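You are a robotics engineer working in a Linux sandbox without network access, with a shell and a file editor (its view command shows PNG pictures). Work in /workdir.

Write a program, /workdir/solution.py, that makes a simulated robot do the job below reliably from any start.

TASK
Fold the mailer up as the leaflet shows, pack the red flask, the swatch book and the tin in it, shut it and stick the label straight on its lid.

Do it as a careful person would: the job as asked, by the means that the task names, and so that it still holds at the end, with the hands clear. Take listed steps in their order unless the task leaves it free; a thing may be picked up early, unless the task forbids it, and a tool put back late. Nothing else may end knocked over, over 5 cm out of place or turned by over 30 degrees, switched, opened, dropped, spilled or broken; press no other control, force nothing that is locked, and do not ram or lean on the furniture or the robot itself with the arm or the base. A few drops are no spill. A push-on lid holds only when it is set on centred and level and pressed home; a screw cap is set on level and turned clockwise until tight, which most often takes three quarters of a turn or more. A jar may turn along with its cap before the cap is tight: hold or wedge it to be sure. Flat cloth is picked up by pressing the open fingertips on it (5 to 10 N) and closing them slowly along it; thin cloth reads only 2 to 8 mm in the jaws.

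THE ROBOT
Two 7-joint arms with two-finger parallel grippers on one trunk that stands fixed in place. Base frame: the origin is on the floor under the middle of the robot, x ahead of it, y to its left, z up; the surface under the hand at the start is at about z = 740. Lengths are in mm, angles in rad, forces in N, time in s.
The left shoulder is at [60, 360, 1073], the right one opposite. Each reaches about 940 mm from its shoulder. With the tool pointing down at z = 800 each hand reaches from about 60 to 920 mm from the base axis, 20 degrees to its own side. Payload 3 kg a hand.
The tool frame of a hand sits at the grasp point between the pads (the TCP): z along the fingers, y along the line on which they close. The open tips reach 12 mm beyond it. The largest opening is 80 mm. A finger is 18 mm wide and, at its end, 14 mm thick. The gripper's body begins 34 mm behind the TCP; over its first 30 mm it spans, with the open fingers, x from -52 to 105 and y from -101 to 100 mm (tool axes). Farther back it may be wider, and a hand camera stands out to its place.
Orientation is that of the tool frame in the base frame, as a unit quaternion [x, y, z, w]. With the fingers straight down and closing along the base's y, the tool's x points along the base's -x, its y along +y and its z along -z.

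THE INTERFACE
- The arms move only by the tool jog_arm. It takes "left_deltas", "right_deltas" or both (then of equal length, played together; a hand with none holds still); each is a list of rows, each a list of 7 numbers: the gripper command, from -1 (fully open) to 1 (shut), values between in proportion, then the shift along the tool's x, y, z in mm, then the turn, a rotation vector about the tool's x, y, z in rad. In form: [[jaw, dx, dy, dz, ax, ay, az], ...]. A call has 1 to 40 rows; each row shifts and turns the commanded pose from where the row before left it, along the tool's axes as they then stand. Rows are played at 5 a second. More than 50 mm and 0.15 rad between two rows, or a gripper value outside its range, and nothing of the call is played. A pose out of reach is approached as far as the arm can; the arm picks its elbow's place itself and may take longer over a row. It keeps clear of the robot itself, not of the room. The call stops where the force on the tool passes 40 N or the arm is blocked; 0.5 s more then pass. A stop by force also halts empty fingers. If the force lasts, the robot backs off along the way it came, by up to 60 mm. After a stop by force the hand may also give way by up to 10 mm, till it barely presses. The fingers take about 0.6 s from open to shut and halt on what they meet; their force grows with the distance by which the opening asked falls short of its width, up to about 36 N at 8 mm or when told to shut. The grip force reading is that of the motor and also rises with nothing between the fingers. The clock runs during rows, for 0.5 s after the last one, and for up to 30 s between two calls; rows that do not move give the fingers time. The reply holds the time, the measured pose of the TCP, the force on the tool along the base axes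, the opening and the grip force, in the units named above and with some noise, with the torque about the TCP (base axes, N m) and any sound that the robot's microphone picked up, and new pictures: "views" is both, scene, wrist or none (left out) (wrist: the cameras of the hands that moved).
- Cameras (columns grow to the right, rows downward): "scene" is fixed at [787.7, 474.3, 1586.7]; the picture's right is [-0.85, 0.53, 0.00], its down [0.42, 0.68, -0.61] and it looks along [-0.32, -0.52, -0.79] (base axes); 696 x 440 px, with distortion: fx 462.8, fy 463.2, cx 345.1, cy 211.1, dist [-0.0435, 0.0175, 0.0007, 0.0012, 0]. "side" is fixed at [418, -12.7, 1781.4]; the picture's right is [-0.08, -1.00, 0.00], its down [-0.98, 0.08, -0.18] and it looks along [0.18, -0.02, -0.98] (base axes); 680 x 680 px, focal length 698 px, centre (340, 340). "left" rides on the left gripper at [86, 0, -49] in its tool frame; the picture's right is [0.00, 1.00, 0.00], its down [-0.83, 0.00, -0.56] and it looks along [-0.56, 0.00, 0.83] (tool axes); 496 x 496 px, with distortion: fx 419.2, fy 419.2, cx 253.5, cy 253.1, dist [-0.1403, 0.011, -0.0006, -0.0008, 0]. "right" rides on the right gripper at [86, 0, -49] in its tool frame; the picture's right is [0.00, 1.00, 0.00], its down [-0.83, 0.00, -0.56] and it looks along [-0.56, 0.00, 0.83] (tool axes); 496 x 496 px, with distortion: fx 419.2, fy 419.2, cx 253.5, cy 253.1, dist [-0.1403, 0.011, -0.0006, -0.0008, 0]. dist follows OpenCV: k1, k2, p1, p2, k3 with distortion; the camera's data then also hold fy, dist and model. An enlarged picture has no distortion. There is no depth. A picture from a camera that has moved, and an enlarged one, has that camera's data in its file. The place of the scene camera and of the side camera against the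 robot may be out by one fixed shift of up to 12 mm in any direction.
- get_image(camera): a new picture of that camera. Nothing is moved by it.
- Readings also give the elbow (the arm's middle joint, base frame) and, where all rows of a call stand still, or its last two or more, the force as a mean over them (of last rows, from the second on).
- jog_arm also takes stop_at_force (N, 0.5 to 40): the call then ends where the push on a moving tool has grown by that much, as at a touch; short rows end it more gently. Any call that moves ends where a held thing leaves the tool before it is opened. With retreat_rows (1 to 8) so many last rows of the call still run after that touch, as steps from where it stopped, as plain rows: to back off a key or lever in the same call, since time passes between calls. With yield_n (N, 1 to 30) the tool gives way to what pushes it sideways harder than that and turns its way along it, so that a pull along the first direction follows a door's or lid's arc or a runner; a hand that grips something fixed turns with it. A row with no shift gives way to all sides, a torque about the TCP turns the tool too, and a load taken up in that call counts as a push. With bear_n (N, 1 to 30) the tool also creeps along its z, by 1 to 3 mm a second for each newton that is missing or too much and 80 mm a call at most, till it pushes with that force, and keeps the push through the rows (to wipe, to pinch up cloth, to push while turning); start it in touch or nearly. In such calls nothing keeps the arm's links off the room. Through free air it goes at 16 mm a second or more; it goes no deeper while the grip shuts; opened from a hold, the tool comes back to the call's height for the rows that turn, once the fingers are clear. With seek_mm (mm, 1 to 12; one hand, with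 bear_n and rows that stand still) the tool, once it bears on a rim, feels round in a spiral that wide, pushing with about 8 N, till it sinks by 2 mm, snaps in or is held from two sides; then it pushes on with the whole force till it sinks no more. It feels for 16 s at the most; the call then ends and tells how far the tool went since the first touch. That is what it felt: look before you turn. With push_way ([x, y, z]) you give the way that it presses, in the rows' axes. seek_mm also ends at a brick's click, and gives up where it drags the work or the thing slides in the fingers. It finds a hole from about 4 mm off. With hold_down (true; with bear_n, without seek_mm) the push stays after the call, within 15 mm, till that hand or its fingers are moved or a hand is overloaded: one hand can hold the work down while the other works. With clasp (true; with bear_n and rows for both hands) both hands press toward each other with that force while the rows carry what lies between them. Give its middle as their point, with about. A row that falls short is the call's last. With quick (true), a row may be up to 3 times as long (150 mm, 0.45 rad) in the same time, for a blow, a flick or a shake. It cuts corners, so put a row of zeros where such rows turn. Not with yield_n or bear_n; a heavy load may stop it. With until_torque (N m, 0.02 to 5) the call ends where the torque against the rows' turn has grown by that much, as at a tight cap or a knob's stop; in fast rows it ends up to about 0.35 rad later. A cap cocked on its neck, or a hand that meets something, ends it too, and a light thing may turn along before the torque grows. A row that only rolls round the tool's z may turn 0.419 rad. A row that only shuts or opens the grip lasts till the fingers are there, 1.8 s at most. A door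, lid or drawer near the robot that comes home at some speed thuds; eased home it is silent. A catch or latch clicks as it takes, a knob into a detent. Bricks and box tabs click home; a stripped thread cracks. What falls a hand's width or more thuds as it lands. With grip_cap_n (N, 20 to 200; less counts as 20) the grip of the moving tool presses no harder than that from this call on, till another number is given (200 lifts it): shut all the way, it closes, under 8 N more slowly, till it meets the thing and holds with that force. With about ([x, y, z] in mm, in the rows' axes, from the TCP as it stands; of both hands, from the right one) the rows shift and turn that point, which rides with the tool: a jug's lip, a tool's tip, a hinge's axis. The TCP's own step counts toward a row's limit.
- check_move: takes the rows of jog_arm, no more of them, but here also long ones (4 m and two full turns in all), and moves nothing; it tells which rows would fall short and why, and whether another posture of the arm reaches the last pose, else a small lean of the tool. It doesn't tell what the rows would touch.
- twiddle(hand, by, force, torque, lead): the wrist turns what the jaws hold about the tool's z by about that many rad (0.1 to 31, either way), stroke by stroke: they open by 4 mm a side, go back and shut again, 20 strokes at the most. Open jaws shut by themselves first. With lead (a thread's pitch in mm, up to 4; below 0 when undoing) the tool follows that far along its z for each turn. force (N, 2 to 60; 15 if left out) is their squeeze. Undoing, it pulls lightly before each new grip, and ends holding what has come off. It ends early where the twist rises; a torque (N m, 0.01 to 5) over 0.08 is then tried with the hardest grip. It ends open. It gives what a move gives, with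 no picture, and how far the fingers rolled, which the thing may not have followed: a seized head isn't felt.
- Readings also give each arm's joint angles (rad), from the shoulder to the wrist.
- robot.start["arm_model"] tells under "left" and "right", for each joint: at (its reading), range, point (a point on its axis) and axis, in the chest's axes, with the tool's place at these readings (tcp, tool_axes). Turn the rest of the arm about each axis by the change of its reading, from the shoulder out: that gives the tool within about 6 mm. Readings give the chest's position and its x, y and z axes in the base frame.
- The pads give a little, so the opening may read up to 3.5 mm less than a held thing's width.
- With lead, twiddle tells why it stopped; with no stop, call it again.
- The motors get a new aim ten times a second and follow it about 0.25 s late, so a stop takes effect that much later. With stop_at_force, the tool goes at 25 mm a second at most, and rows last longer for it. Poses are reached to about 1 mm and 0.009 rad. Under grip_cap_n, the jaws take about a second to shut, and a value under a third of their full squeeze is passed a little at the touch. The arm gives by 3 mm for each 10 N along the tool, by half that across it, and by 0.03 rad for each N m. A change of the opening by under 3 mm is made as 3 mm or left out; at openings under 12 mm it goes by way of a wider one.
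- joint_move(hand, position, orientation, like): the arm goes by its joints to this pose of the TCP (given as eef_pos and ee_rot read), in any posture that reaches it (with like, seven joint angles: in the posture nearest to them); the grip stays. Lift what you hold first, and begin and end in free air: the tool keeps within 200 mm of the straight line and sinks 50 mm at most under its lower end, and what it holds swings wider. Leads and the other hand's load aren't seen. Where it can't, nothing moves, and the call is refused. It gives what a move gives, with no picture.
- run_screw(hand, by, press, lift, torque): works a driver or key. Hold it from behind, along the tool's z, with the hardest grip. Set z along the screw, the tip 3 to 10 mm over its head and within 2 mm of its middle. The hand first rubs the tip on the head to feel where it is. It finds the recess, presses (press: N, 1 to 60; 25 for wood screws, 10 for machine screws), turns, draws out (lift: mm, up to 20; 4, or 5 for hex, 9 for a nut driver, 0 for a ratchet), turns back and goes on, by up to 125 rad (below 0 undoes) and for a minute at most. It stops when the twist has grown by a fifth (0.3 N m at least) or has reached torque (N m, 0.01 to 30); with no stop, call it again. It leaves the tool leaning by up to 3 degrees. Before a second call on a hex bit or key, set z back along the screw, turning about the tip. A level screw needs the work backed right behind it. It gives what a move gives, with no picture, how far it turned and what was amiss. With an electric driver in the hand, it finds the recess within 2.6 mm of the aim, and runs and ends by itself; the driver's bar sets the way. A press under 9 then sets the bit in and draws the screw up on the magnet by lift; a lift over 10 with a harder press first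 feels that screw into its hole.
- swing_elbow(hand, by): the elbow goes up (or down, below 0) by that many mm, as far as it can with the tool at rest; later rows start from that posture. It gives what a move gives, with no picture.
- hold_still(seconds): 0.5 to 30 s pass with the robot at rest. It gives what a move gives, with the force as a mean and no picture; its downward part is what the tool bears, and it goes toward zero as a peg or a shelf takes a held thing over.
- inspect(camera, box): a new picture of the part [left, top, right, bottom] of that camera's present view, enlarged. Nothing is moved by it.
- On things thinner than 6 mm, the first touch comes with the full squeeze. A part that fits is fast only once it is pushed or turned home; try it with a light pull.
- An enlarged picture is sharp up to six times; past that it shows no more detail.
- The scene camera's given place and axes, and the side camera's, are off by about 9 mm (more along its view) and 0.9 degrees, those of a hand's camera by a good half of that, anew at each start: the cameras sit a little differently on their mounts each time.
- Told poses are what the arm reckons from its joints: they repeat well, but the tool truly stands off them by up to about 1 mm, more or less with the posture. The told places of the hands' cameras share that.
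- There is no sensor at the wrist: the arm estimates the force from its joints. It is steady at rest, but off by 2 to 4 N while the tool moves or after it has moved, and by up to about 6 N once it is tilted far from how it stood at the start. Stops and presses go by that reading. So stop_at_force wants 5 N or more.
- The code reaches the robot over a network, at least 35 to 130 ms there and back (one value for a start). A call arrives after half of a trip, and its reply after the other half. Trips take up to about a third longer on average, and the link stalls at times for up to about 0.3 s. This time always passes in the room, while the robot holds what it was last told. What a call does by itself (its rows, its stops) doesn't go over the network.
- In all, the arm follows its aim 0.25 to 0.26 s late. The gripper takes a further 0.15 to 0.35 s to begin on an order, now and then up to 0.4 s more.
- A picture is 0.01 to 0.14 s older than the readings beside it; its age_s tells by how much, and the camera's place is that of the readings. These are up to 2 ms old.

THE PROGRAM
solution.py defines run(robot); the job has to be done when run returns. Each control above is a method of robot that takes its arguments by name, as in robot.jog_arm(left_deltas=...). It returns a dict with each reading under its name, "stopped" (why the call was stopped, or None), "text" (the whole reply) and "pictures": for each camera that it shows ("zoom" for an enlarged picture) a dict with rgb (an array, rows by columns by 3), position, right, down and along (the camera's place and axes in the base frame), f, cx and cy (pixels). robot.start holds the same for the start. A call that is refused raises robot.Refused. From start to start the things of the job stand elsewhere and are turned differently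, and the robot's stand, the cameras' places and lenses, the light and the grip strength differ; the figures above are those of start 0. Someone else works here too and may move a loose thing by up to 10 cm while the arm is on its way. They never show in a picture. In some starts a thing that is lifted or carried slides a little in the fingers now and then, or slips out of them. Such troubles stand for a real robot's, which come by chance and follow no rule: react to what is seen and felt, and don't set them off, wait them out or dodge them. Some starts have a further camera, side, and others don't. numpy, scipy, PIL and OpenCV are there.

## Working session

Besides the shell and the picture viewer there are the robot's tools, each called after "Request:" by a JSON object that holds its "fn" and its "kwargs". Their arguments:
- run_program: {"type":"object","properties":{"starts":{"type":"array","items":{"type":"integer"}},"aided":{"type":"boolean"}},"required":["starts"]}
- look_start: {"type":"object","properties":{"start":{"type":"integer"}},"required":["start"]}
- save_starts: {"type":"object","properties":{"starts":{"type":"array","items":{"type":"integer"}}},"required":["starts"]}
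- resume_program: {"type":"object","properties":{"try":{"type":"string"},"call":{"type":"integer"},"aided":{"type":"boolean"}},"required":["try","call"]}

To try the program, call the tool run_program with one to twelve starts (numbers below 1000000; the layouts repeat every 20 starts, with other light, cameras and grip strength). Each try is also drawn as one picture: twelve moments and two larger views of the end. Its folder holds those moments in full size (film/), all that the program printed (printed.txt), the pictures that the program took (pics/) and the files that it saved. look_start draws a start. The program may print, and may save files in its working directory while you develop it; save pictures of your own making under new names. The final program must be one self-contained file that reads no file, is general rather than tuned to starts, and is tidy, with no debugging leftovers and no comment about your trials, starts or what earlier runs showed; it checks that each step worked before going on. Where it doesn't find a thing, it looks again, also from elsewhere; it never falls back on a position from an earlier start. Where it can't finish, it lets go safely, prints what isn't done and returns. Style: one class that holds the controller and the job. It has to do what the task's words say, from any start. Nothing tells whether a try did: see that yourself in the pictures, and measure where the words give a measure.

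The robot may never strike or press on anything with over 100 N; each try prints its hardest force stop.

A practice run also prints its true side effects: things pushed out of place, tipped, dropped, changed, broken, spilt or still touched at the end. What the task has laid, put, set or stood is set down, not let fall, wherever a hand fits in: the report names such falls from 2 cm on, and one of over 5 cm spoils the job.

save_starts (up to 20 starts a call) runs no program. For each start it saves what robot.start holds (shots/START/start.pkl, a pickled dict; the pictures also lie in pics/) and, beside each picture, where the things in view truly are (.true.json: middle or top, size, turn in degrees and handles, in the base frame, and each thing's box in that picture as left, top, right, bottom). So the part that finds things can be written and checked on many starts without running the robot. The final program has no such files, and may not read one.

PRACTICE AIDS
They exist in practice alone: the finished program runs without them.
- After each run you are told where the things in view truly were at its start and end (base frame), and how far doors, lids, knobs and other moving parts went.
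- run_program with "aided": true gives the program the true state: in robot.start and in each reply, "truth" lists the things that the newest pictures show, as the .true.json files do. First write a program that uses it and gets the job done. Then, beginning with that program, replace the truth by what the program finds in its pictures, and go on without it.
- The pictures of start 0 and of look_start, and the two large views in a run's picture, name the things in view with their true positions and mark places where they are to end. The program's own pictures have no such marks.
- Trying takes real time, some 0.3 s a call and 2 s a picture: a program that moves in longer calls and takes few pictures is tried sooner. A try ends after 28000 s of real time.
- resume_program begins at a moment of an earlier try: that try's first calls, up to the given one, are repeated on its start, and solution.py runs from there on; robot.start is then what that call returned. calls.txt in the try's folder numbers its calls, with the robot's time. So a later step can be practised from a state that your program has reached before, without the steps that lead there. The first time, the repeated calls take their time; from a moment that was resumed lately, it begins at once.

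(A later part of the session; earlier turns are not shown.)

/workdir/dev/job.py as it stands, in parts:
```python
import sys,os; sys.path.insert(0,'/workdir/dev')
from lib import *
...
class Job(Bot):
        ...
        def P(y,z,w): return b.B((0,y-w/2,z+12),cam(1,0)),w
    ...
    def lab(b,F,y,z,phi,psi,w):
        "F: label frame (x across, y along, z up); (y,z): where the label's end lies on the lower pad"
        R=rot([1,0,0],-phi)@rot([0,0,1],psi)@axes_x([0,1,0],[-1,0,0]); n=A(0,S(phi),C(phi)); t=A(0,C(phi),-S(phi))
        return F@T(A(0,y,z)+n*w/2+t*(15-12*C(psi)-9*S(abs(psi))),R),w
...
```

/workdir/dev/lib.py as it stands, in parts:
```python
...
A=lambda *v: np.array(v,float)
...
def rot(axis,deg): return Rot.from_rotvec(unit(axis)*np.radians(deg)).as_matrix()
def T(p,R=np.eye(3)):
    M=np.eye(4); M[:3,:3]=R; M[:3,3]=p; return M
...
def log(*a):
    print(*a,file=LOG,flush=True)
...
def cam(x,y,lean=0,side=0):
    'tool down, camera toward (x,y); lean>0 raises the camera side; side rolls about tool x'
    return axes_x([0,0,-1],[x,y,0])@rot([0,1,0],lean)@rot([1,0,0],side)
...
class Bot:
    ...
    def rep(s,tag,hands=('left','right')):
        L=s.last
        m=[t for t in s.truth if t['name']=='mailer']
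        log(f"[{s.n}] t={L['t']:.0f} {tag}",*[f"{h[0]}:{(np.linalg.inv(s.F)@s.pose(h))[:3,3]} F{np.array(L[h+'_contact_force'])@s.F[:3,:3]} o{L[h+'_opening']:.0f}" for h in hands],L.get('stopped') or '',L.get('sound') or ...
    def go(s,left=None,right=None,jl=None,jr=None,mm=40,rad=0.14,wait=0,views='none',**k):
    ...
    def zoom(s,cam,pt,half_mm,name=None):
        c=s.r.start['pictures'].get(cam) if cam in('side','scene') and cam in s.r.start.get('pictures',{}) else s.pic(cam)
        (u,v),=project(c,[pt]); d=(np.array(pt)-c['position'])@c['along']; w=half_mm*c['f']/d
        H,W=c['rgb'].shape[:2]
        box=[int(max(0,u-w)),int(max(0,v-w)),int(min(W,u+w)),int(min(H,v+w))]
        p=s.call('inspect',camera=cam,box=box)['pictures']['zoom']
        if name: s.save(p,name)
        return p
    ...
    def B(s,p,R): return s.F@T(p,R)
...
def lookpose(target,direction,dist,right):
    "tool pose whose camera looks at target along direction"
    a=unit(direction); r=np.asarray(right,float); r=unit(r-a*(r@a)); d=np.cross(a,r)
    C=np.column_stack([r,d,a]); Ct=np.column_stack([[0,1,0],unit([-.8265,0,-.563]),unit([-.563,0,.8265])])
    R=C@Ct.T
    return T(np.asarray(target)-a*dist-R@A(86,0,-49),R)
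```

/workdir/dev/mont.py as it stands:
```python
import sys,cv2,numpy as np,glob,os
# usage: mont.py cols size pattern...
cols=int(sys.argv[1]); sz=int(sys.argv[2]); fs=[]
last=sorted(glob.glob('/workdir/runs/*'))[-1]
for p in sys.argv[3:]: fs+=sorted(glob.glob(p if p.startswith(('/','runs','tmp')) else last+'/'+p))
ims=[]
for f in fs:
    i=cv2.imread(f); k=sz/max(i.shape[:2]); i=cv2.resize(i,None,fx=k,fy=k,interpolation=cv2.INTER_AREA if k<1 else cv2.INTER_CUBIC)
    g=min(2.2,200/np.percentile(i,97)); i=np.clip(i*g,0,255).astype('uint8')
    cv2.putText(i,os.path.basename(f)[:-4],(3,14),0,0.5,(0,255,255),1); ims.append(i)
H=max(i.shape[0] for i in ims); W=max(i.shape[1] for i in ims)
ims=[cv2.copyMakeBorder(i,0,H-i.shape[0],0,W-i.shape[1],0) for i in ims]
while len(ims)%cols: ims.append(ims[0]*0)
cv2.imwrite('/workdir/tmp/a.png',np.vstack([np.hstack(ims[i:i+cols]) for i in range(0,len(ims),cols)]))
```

Request:
{"fn": "resume_program", "kwargs": {"try": "077_start18", "call": 210, "aided": true}}

```text
start 18: the program ran to its end; ended at 583 s after 19 calls; force stops 0; side effects: proof label is still touched; picture: runs/080_start18/film.png
truly, at the start (base frame, mm): mailer middle [542.0, 18.0, 742.0], turned -149.0 degrees; red flask middle [513.0, 276.0, 749.0], turned 25.0 degrees; mailer inside top [544.0, 15.0, 743.0], turned -149.0 degrees; swatch book middle [590.0, 340.0, 748.0], turned 2.0 degrees; tin middle [415.0, 385.0, 749.0], turned -53.0 degrees; label middle [451.0, -357.0, 815.0], turned -65.0 degrees; mailer tuck flap middle [667.0, -192.0, 741.0], turned to 0.0 degrees (shut 90.0, open 0.0); mailer lid middle [627.0, -125.0, 742.0], turned to 0.0 degrees (shut 90.0, open 0.0); mailer left lid wing middle [715.0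, -74.0, 742.0], turned to 0.0 degrees (shut 90.0, open 0.0); mailer right lid wing middle [540.0, -178.0, 742.0], turned to -0.0 degrees (shut 90.0, open 0.0); mailer back wall middle [585.0, -54.0, 742.0], turned to -0.1 degrees (shut 90.0, open 0.0); mailer left front ear middle [598.0, 148.0, 742.0], turned to -0.0 degrees (shut 90.0, open 0.0); label feeder middle [491.0, -338.0, 777.0], turned -65.0 degrees; mailer left back ear middle [683.0, 6.0, 742.0], turned to -0.0 degrees (shut 90.0, open 0.0); mailer right back ear middle [486.0, -112.0, 742.0], turned to -0.0 degrees (shut 90.0, open 0.0); mailer leaflet middle [882.0, 18.0, 873.0], turned -90.0 degrees
truly, at the end (base frame, mm): mailer middle [549.0, 66.0, 741.0], turned -93.0 degrees; red flask middle [466.0, 297.0, 749.0], turned -10.0 degrees; swatch book middle [574.0, 342.0, 748.0], turned -13.0 degrees; tin middle [415.0, 385.0, 749.0], turned -53.0 degrees; label middle [465.0, -349.0, 881.0], turned -66.0 degrees; label feeder middle [491.0, -338.0, 777.0], turned -65.0 degrees; mailer right wall top middle [545.0, -24.0, 797.0], turned to 80.6 degrees (shut 90.0, open 0.0); mailer right outer wall middle [544.0, -28.0, 769.0], turned to 89.6 degrees (shut 90.0, open 0.0); mailer front wall middle [493.0, 69.0, 769.0], turned to 89.1 degrees (shut 90.0, open 0.0); mailer lid middle [550.0, 66.0, 796.0], turned to 89.6 degrees (shut 90.0, open 0.0); mailer back wall middle [605.0, 63.0, 769.0], turned to 91.3 degrees (shut 90.0, open 0.0); white lead middle [485.0, -695.0, 743.0]; white plug middle [614.0, -670.0, 747.0], turned -90.0 degrees; mailer left wall top middle [554.0, 156.0, 797.0], turned to 82.0 degrees (shut 90.0, open 0.0); mailer left inner wall middle [554.0, 152.0, 770.0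], turned to 97.2 degrees (shut 90.0, open 0.0); mailer left outer wall middle [554.0, 159.0, 769.0], turned to 89.5 degrees (shut 90.0, open 0.0)
truly, parts that move: mailer tuck flap turns from 90 (shut) to 0 (open) degrees: 0 at the start, 0 to 90 on the way, 90 at the end; mailer lid turns from 90 (shut) to 0 (open) degrees: 0 at the start, 0 to 89.6 on the way, 89.6 at the end; mailer left lid wing turns from 90 (shut) to 0 (open) degrees: 0 at the start, 0 to 94 on the way, 94 at the end; mailer right lid wing turns from 90 (shut) to 0 (open) degrees: -0 at the start, -0 to 92.2 on the way, 92.2 at the end; mailer back wall turns from 90 (shut) to 0 (open) degrees: -0.1 at the start, -0.1 to 91.3 on the way, 91.3 at the end; mailer left front ear turns from 90 (shut) to 0 (open) degrees: -0 at the start, -0 to 89.5 on the way, 89.5 at the end; mailer left back ear turns from 90 (shut) to 0 (open) degrees: -0 at the start, -0 to -0 on the way, -0 at the end; mailer right back ear turns from 90 (shut) to 0 (open) degrees: -0 at the start, -0 to -0 on the way, -0 at the end
```

```bash
cd /workdir; dev/L 360; python3 dev/mont.py 3 450 'runs/080_start18/l?.png'
```

```text
/workdir/runs/080_start18
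[[  -0.8    0.6    0.1  416.8]
 [   0.3    0.3    0.9 -372.9]
 [   0.5    0.8   -0.4  814.7]
 [   0.     0.     0.     1. ]]
[2] t=559 near l:[-101.4   -1.1  300.6] F[-0.9 -0.8 -0.6] o60 r:[ 452.5 -121.6   83.8] F[ 0.5 -1.6  3. ] o30   | bw=91 fw=89 lfe=90 liw=97 llw=94 low=90 lwt=82 l=90 rwt=81 tf=90 ([549.0, 66.0, 741.0], -93.0, 0)
[13] t=575 shut r:[ 442.9 -103.2   89.9] F[0.4 3.2 8.7] o0   | bw=91 fw=89 l=90 riw=99 rlw=92 row=90 rwt=81 tf=90 ([549.0, 66.0, 741.0], -93.0, 0)
[16] t=578 up r:[435.9 -90.1 120. ] F[-0.5 -1.   0.7] o0   | bw=91 fw=89 l=90 riw=99 rlw=92 row=90 rwt=81 tf=90 ([549.0, 66.0, 741.0], -93.0, 0)
[19] t=583 up r:[432.5 -85.5 165.1] F[-0.4 -1.  -0.3] o0   | bw=91 fw=89 l=90 riw=99 rlw=92 row=90 rwt=81 tf=90 ([549.0, 66.0, 741.0], -93.0, 0)
{'name': 'label', 'centre': [465.0, -349.0, 881.0], 'size': [56.0, 76.0, 0.0], 'yaw': -66.0, 'tilt': 44, 'foot_top_z': [855.0, 907.0]} {'name': 'label feeder', 'centre': [491.0, -338.0, 777.0], 'size': [120.0, 118.0, 75.0], 'yaw': -65.0, 'tilt': 0, 'foot_top_z': [740.0, 815.0]}
```

View /workdir/tmp/a.png

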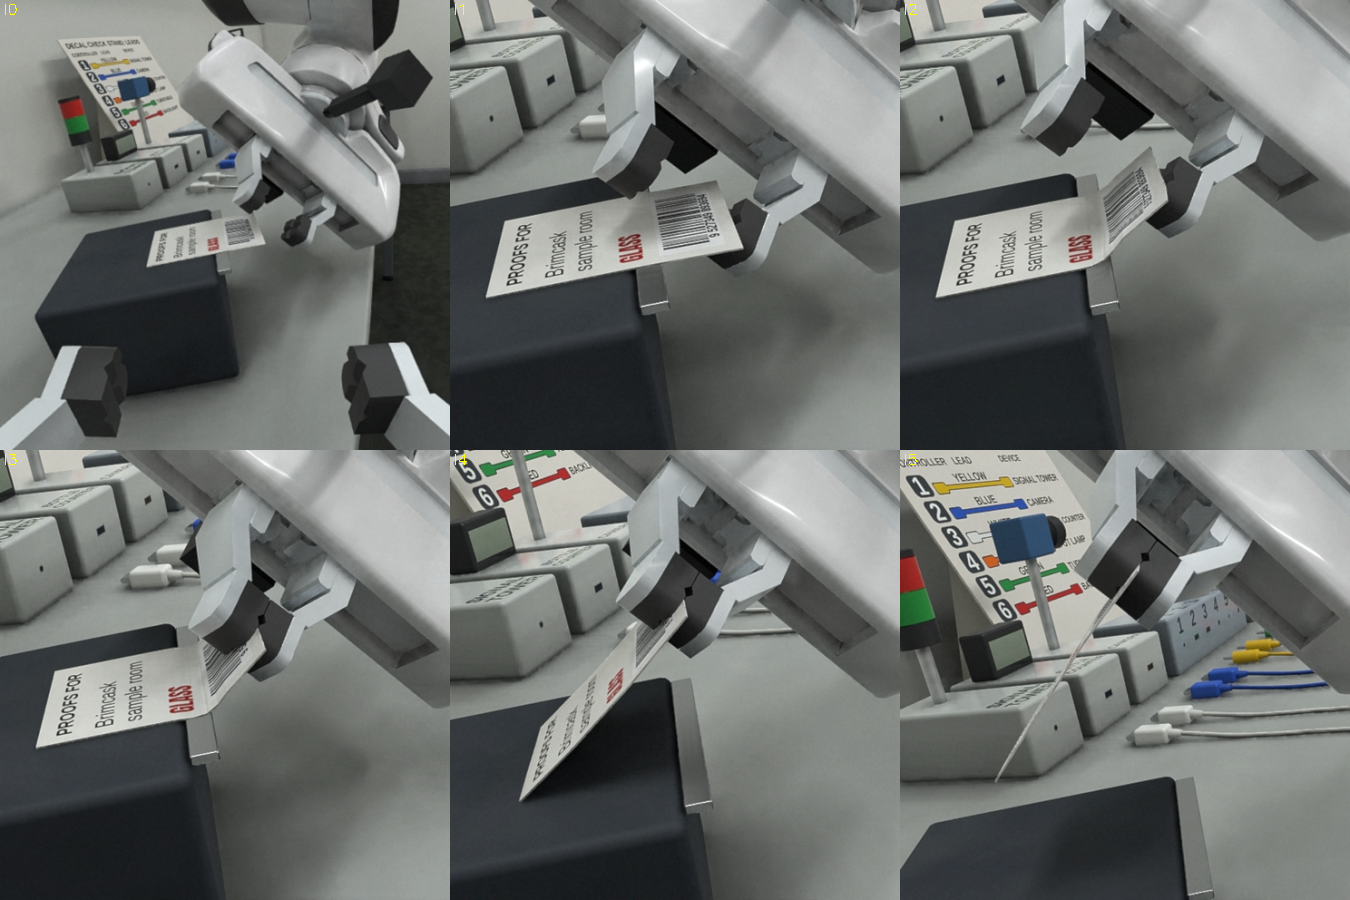

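```bash
cd /workdir
cat > solution.py <<'E'
import sys,os; sys.path.insert(0,'/workdir/dev')
from job import *
@job
def run(b):
    b.F=T((549,66,740),rot([0,0,1],-93)); b.jaw['right']=1; z=A(0,0,1)
    F=b.B((22,-38,58.3),np.eye(3)); P=lambda y,z,phi,w=0:b.lab(F,y,z-2,phi,50,w); c=b.B((22,0,70),np.eye(3))[:3,3]
    b.go(left=[b.B((-100,0,300),cam(0,-1)),lookpose(c,-z*0.3+b.F[:3,0],260,(-1,0,0))])
    b.go(right=[T((0,0,30))@b.cmd['right'],P(21,110,40),P(21,62,40)]); b.zoom('left',c,75,'l0')
    b.go(right=[P(21,52,40),P(16,45,42),P(12,38,46)],mm=2,wait=1); b.zoom('left',c,75,'l1')
    b.go(right=[P(10.5,31,52),P(11,25,58),P(12.5,22,60)],mm=2,wait=3); b.zoom('left',c,75,'l2'); b.rep('laid',['right']); log(b.known['label'])
    b.go(right=[P(12.5,22,60,w) for w in np.linspace(0,16,5)],wait=3); b.zoom('left',c,75,'l3')
    b.go(right=[P(-8,22,60,16)],mm=2,wait=3); b.zoom('left',c,75,'l4'); b.rep('out',['right']); log(b.known['label'])
    b.go(right=[P(-30,40,60,16)],mm=4,wait=3); b.zoom('left',c,75,'l5'); log(b.known['label'])
E
```

```text
(no output)
```

Request:
{"fn": "resume_program", "kwargs": {"try": "080_start18", "call": 229, "aided": true}}

```text
start 18: the program ran to its end; ended at 591 s after 2 calls; force stops 0; side effects: proof label is still touched; proof swatches is still touched; picture: runs/081_start18/film.png
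truly, at the start (base frame, mm): mailer middle [542.0, 18.0, 742.0], turned -149.0 degrees; red flask middle [513.0, 276.0, 749.0], turned 25.0 degrees; mailer inside top [544.0, 15.0, 743.0], turned -149.0 degrees; swatch book middle [590.0, 340.0, 748.0], turned 2.0 degrees; tin middle [415.0, 385.0, 749.0], turned -53.0 degrees; label middle [451.0, -357.0, 815.0], turned -65.0 degrees; mailer tuck flap middle [667.0, -192.0, 741.0], turned to 0.0 degrees (shut 90.0, open 0.0); mailer lid middle [627.0, -125.0, 742.0], turned to 0.0 degrees (shut 90.0, open 0.0); mailer left lid wing middle [715.0, -74.0, 742.0], turned to 0.0 degrees (shut 90.0, open 0.0); mailer right lid wing middle [540.0, -178.0, 742.0], turned to -0.0 degrees (shut 90.0, open 0.0); mailer back wall middle [585.0, -54.0, 742.0], turned to -0.1 degrees (shut 90.0, open 0.0); mailer left front ear middle [598.0, 148.0, 742.0], turned to -0.0 degrees (shut 90.0, open 0.0); label feeder middle [491.0, -338.0, 777.0], turned -65.0 degrees; mailer left back ear middle [683.0, 6.0, 742.0], turned to -0.0 degrees (shut 90.0, open 0.0); mailer right back ear middle [486.0, -112.0, 742.0], turned to -0.0 degrees (shut 90.0, open 0.0); mailer leaflet middle [882.0, 18.0, 873.0], turned -90.0 degrees
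truly, at the end (base frame, mm): mailer middle [549.0, 66.0, 741.0], turned -93.0 degrees; red flask middle [466.0, 297.0, 749.0], turned -10.0 degrees; swatch book middle [574.0, 341.0, 748.0], turned -12.0 degrees; tin middle [415.0, 385.0, 749.0], turned -53.0 degrees; label middle [465.0, -349.0, 880.0], turned -66.0 degrees; mailer left wall top middle [554.0, 156.0, 797.0], turned to 82.0 degrees (shut 90.0, open 0.0); mailer left outer wall middle [554.0, 159.0, 769.0], turned to 89.5 degrees (shut 90.0, open 0.0); mailer left inner wall middle [554.0, 152.0, 770.0], turned to 97.2 degrees (shut 90.0, open 0.0); mailer left lid wing middle [553.0, 146.0, 776.0], turned to 94.0 degrees (shut 90.0, open 0.0); label feeder middle [491.0, -338.0, 777.0], turned -65.0 degrees; mailer lid middle [550.0, 66.0, 796.0], turned to 89.6 degrees (shut 90.0, open 0.0); mailer tuck flap middle [495.0, 69.0, 771.0], turned to 90.0 degrees (shut 90.0, open 0.0); mailer back wall middle [605.0, 63.0, 769.0], turned to 91.3 degrees (shut 90.0, open 0.0); mailer front wall middle [493.0, 69.0, 769.0], turned to 89.1 degrees (shut 90.0, open 0.0); mailer right wall top middle [545.0, -24.0, 797.0], turned to 80.6 degrees (shut 90.0, open 0.0); mailer right inner wall middle [545.0, -21.0, 771.0], turned to 98.6 degrees (shut 90.0, open 0.0)
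truly, parts that move: mailer tuck flap turns from 90 (shut) to 0 (open) degrees: 0 at the start, 0 to 90 on the way, 90 at the end; mailer lid turns from 90 (shut) to 0 (open) degrees: 0 at the start, 0 to 89.6 on the way, 89.6 at the end; mailer left lid wing turns from 90 (shut) to 0 (open) degrees: 0 at the start, 0 to 94 on the way, 94 at the end; mailer right lid wing turns from 90 (shut) to 0 (open) degrees: -0 at the start, -0 to 92.2 on the way, 92.2 at the end; mailer back wall turns from 90 (shut) to 0 (open) degrees: -0.1 at the start, -0.1 to 91.3 on the way, 91.3 at the end; mailer left front ear turns from 90 (shut) to 0 (open) degrees: -0 at the start, -0 to 89.5 on the way, 89.5 at the end; mailer left back ear turns from 90 (shut) to 0 (open) degrees: -0 at the start, -0 to -0 on the way, -0 at the end; mailer right back ear turns from 90 (shut) to 0 (open) degrees: -0 at the start, -0 to -0 on the way, -0 at the end
```

```bash
cd /workdir; dev/L 300; python3 dev/mont.py 3 450 'runs/081_start18/l?.png'
```

```text
/workdir/runs/081_start18
  !! call 1 stopped in row 34 (left hand): the arm was blocked (hand on something outside); the commanded pose is now the measured one
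[1] t=590 ABORT l:[-150.1    1.2   96.3] F[ 4.9  2.9 -2.1] o60 r:[432.4 -85.4 165. ] F[ 0.8 -0.8  0.8] o0   | bw=91 fw=89 lfe=90 liw=97 llw=94 low=90 lwt=82 l=90 rlw=92 tf=90 ([549.0, 66.0, 741.0], -93.0, 0)Traceback (most recent call last):
  File "/workdir/dev/mont.py", line 11, in <module>
    H=max(i.shape[0] for i in ims); W=max(i.shape[1] for i in ims)
ValueError: max() iterable argument is empty
```

View /workdir/tmp/a.png

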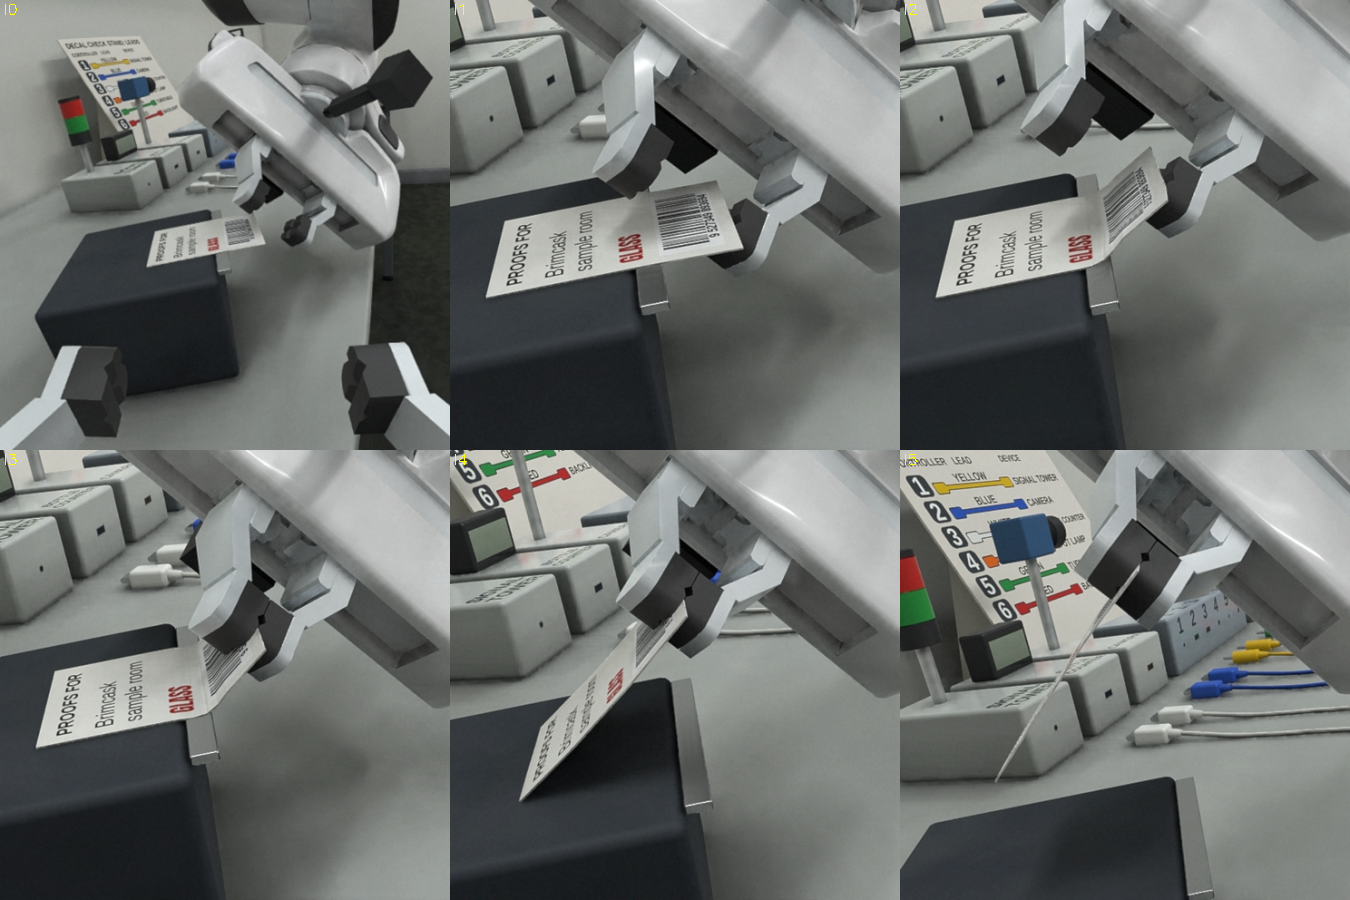

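```bash
cd /workdir; sed -i '1a import os; os.path.exists("/workdir/tmp/a.png") and os.remove("/workdir/tmp/a.png")' dev/mont.py; sed -i 's/-z\*0.3+b.F\[:3,0\],260,(-1,0,0))/-z*0.25+b.F[:3,0],260,(1,0,0))/; s/b.go(left=\[b.B((-100,0,300),cam(0,-1)),/b.go(left=[T((0,0,100))@b.cmd["left"],b.B((-150,0,300),cam(0,-1)),/' solution.py; cat >> solution.py <<'E'
    for i in range(6): cv2.imwrite(f'l{i}.png',cv2.imread(f'l{i}.png')[::-1,::-1])
E
```

```text
(no output)
```

Request:
{"fn": "resume_program", "kwargs": {"try": "080_start18", "call": 229, "aided": true}}

```text
start 18: the program ran to its end; ended at 610 s after 19 calls; force stops 0; side effects: proof label is still touched; picture: runs/082_start18/film.png
truly, at the start (base frame, mm): mailer middle [542.0, 18.0, 742.0], turned -149.0 degrees; red flask middle [513.0, 276.0, 749.0], turned 25.0 degrees; mailer inside top [544.0, 15.0, 743.0], turned -149.0 degrees; swatch book middle [590.0, 340.0, 748.0], turned 2.0 degrees; tin middle [415.0, 385.0, 749.0], turned -53.0 degrees; label middle [451.0, -357.0, 815.0], turned -65.0 degrees; mailer tuck flap middle [667.0, -192.0, 741.0], turned to 0.0 degrees (shut 90.0, open 0.0); mailer lid middle [627.0, -125.0, 742.0], turned to 0.0 degrees (shut 90.0, open 0.0); mailer left lid wing middle [715.0, -74.0, 742.0], turned to 0.0 degrees (shut 90.0, open 0.0); mailer right lid wing middle [540.0, -178.0, 742.0], turned to -0.0 degrees (shut 90.0, open 0.0); mailer back wall middle [585.0, -54.0, 742.0], turned to -0.1 degrees (shut 90.0, open 0.0); mailer left front ear middle [598.0, 148.0, 742.0], turned to -0.0 degrees (shut 90.0, open 0.0); label feeder middle [491.0, -338.0, 777.0], turned -65.0 degrees; mailer left back ear middle [683.0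, 6.0, 742.0], turned to -0.0 degrees (shut 90.0, open 0.0); mailer right back ear middle [486.0, -112.0, 742.0], turned to -0.0 degrees (shut 90.0, open 0.0); mailer leaflet middle [882.0, 18.0, 873.0], turned -90.0 degrees
truly, at the end (base frame, mm): mailer middle [509.0, 62.0, 741.0], turned -104.0 degrees; red flask middle [466.0, 297.0, 749.0], turned -10.0 degrees; swatch book middle [574.0, 342.0, 748.0], turned -13.0 degrees; tin middle [415.0, 385.0, 749.0], turned -53.0 degrees; label middle [511.0, 40.0, 816.0], turned -105.0 degrees; mailer lid middle [509.0, 62.0, 795.0], turned to 90.5 degrees (shut 90.0, open 0.0); mailer tuck flap middle [456.0, 76.0, 769.0], turned to 89.1 degrees (shut 90.0, open 0.0); mailer right wall top middle [486.0, -25.0, 797.0], turned to 80.6 degrees (shut 90.0, open 0.0); mailer front wall middle [453.0, 77.0, 769.0], turned to 89.2 degrees (shut 90.0, open 0.0); mailer right lid wing middle [488.0, -16.0, 775.0], turned to 92.2 degrees (shut 90.0, open 0.0); mailer right inner wall middle [487.0, -21.0, 771.0], turned to 98.6 degrees (shut 90.0, open 0.0); mailer right outer wall middle [485.0, -28.0, 769.0], turned to 89.6 degrees (shut 90.0, open 0.0); mailer back wall middle [563.0, 48.0, 769.0], turned to 91.1 degrees (shut 90.0, open 0.0); mailer left wall top middle [531.0, 150.0, 797.0], turned to 82.0 degrees (shut 90.0, open 0.0); mailer left lid wing middle [529.0, 141.0, 775.0], turned to 94.0 degrees (shut 90.0, open 0.0); mailer left inner wall middle [530.0, 146.0, 770.0], turned to 97.2 degrees (shut 90.0, open 0.0)
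truly, parts that move: mailer tuck flap turns from 90 (shut) to 0 (open) degrees: 0 at the start, 0 to 90 on the way, 89.1 at the end; mailer lid turns from 90 (shut) to 0 (open) degrees: 0 at the start, 0 to 90.5 on the way, 90.5 at the end; mailer left lid wing turns from 90 (shut) to 0 (open) degrees: 0 at the start, 0 to 94 on the way, 94 at the end; mailer right lid wing turns from 90 (shut) to 0 (open) degrees: -0 at the start, -0 to 92.2 on the way, 92.2 at the end; mailer back wall turns from 90 (shut) to 0 (open) degrees: -0.1 at the start, -0.1 to 91.3 on the way, 91.1 at the end; mailer left front ear turns from 90 (shut) to 0 (open) degrees: -0 at the start, -0 to -0 on the way, -0 at the end; mailer left back ear turns from 90 (shut) to 0 (open) degrees: -0 at the start, -0 to -0 on the way, -0 at the end; mailer right back ear turns from 90 (shut) to 0 (open) degrees: -0 at the start, -0 to -0 on the way, -0 at the end
```

```bash
cd /workdir; dev/L 300; python3 dev/mont.py 3 450 'runs/082_start18/l?.png'
```

```text
/workdir/runs/082_start18
[10] t=601 laid r:[ 22.6 -24.9  77.9] F[ 1.8 -0.2  1.9] o0   | bw=91 fw=89 llw=94 lwt=82 l=90 rfe=90 riw=99 rlw=92 row=90 rwt=81 tf=89 ([550.0, 65.0, 741.0], -93.0, 0)
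{'name': 'label', 'centre': [555.0, 44.0, 807.0], 'size': [56.0, 76.0, 0.0], 'yaw': -94.0, 'tilt': 2, 'foot_top_z': [796.0, 819.0]}
[16] t=607 out r:[ 22.7 -38.3  81.3] F[ 0.9 -0.5  1.6] o16   | bw=91 fw=89 liw=97 llw=94 lwt=82 l=90 riw=99 rlw=92 row=90 rwt=81 tf=89 ([540.0, 64.0, 741.0], -96.0, 0)
{'name': 'label', 'centre': [539.0, 43.0, 808.0], 'size': [56.0, 76.0, 0.0], 'yaw': -97.0, 'tilt': 21, 'foot_top_z': [797.0, 818.0]}
{'name': 'label', 'centre': [511.0, 40.0, 816.0], 'size': [56.0, 76.0, 0.0], 'yaw': -105.0, 'tilt': 44, 'foot_top_z': [797.0, 836.0]}
```

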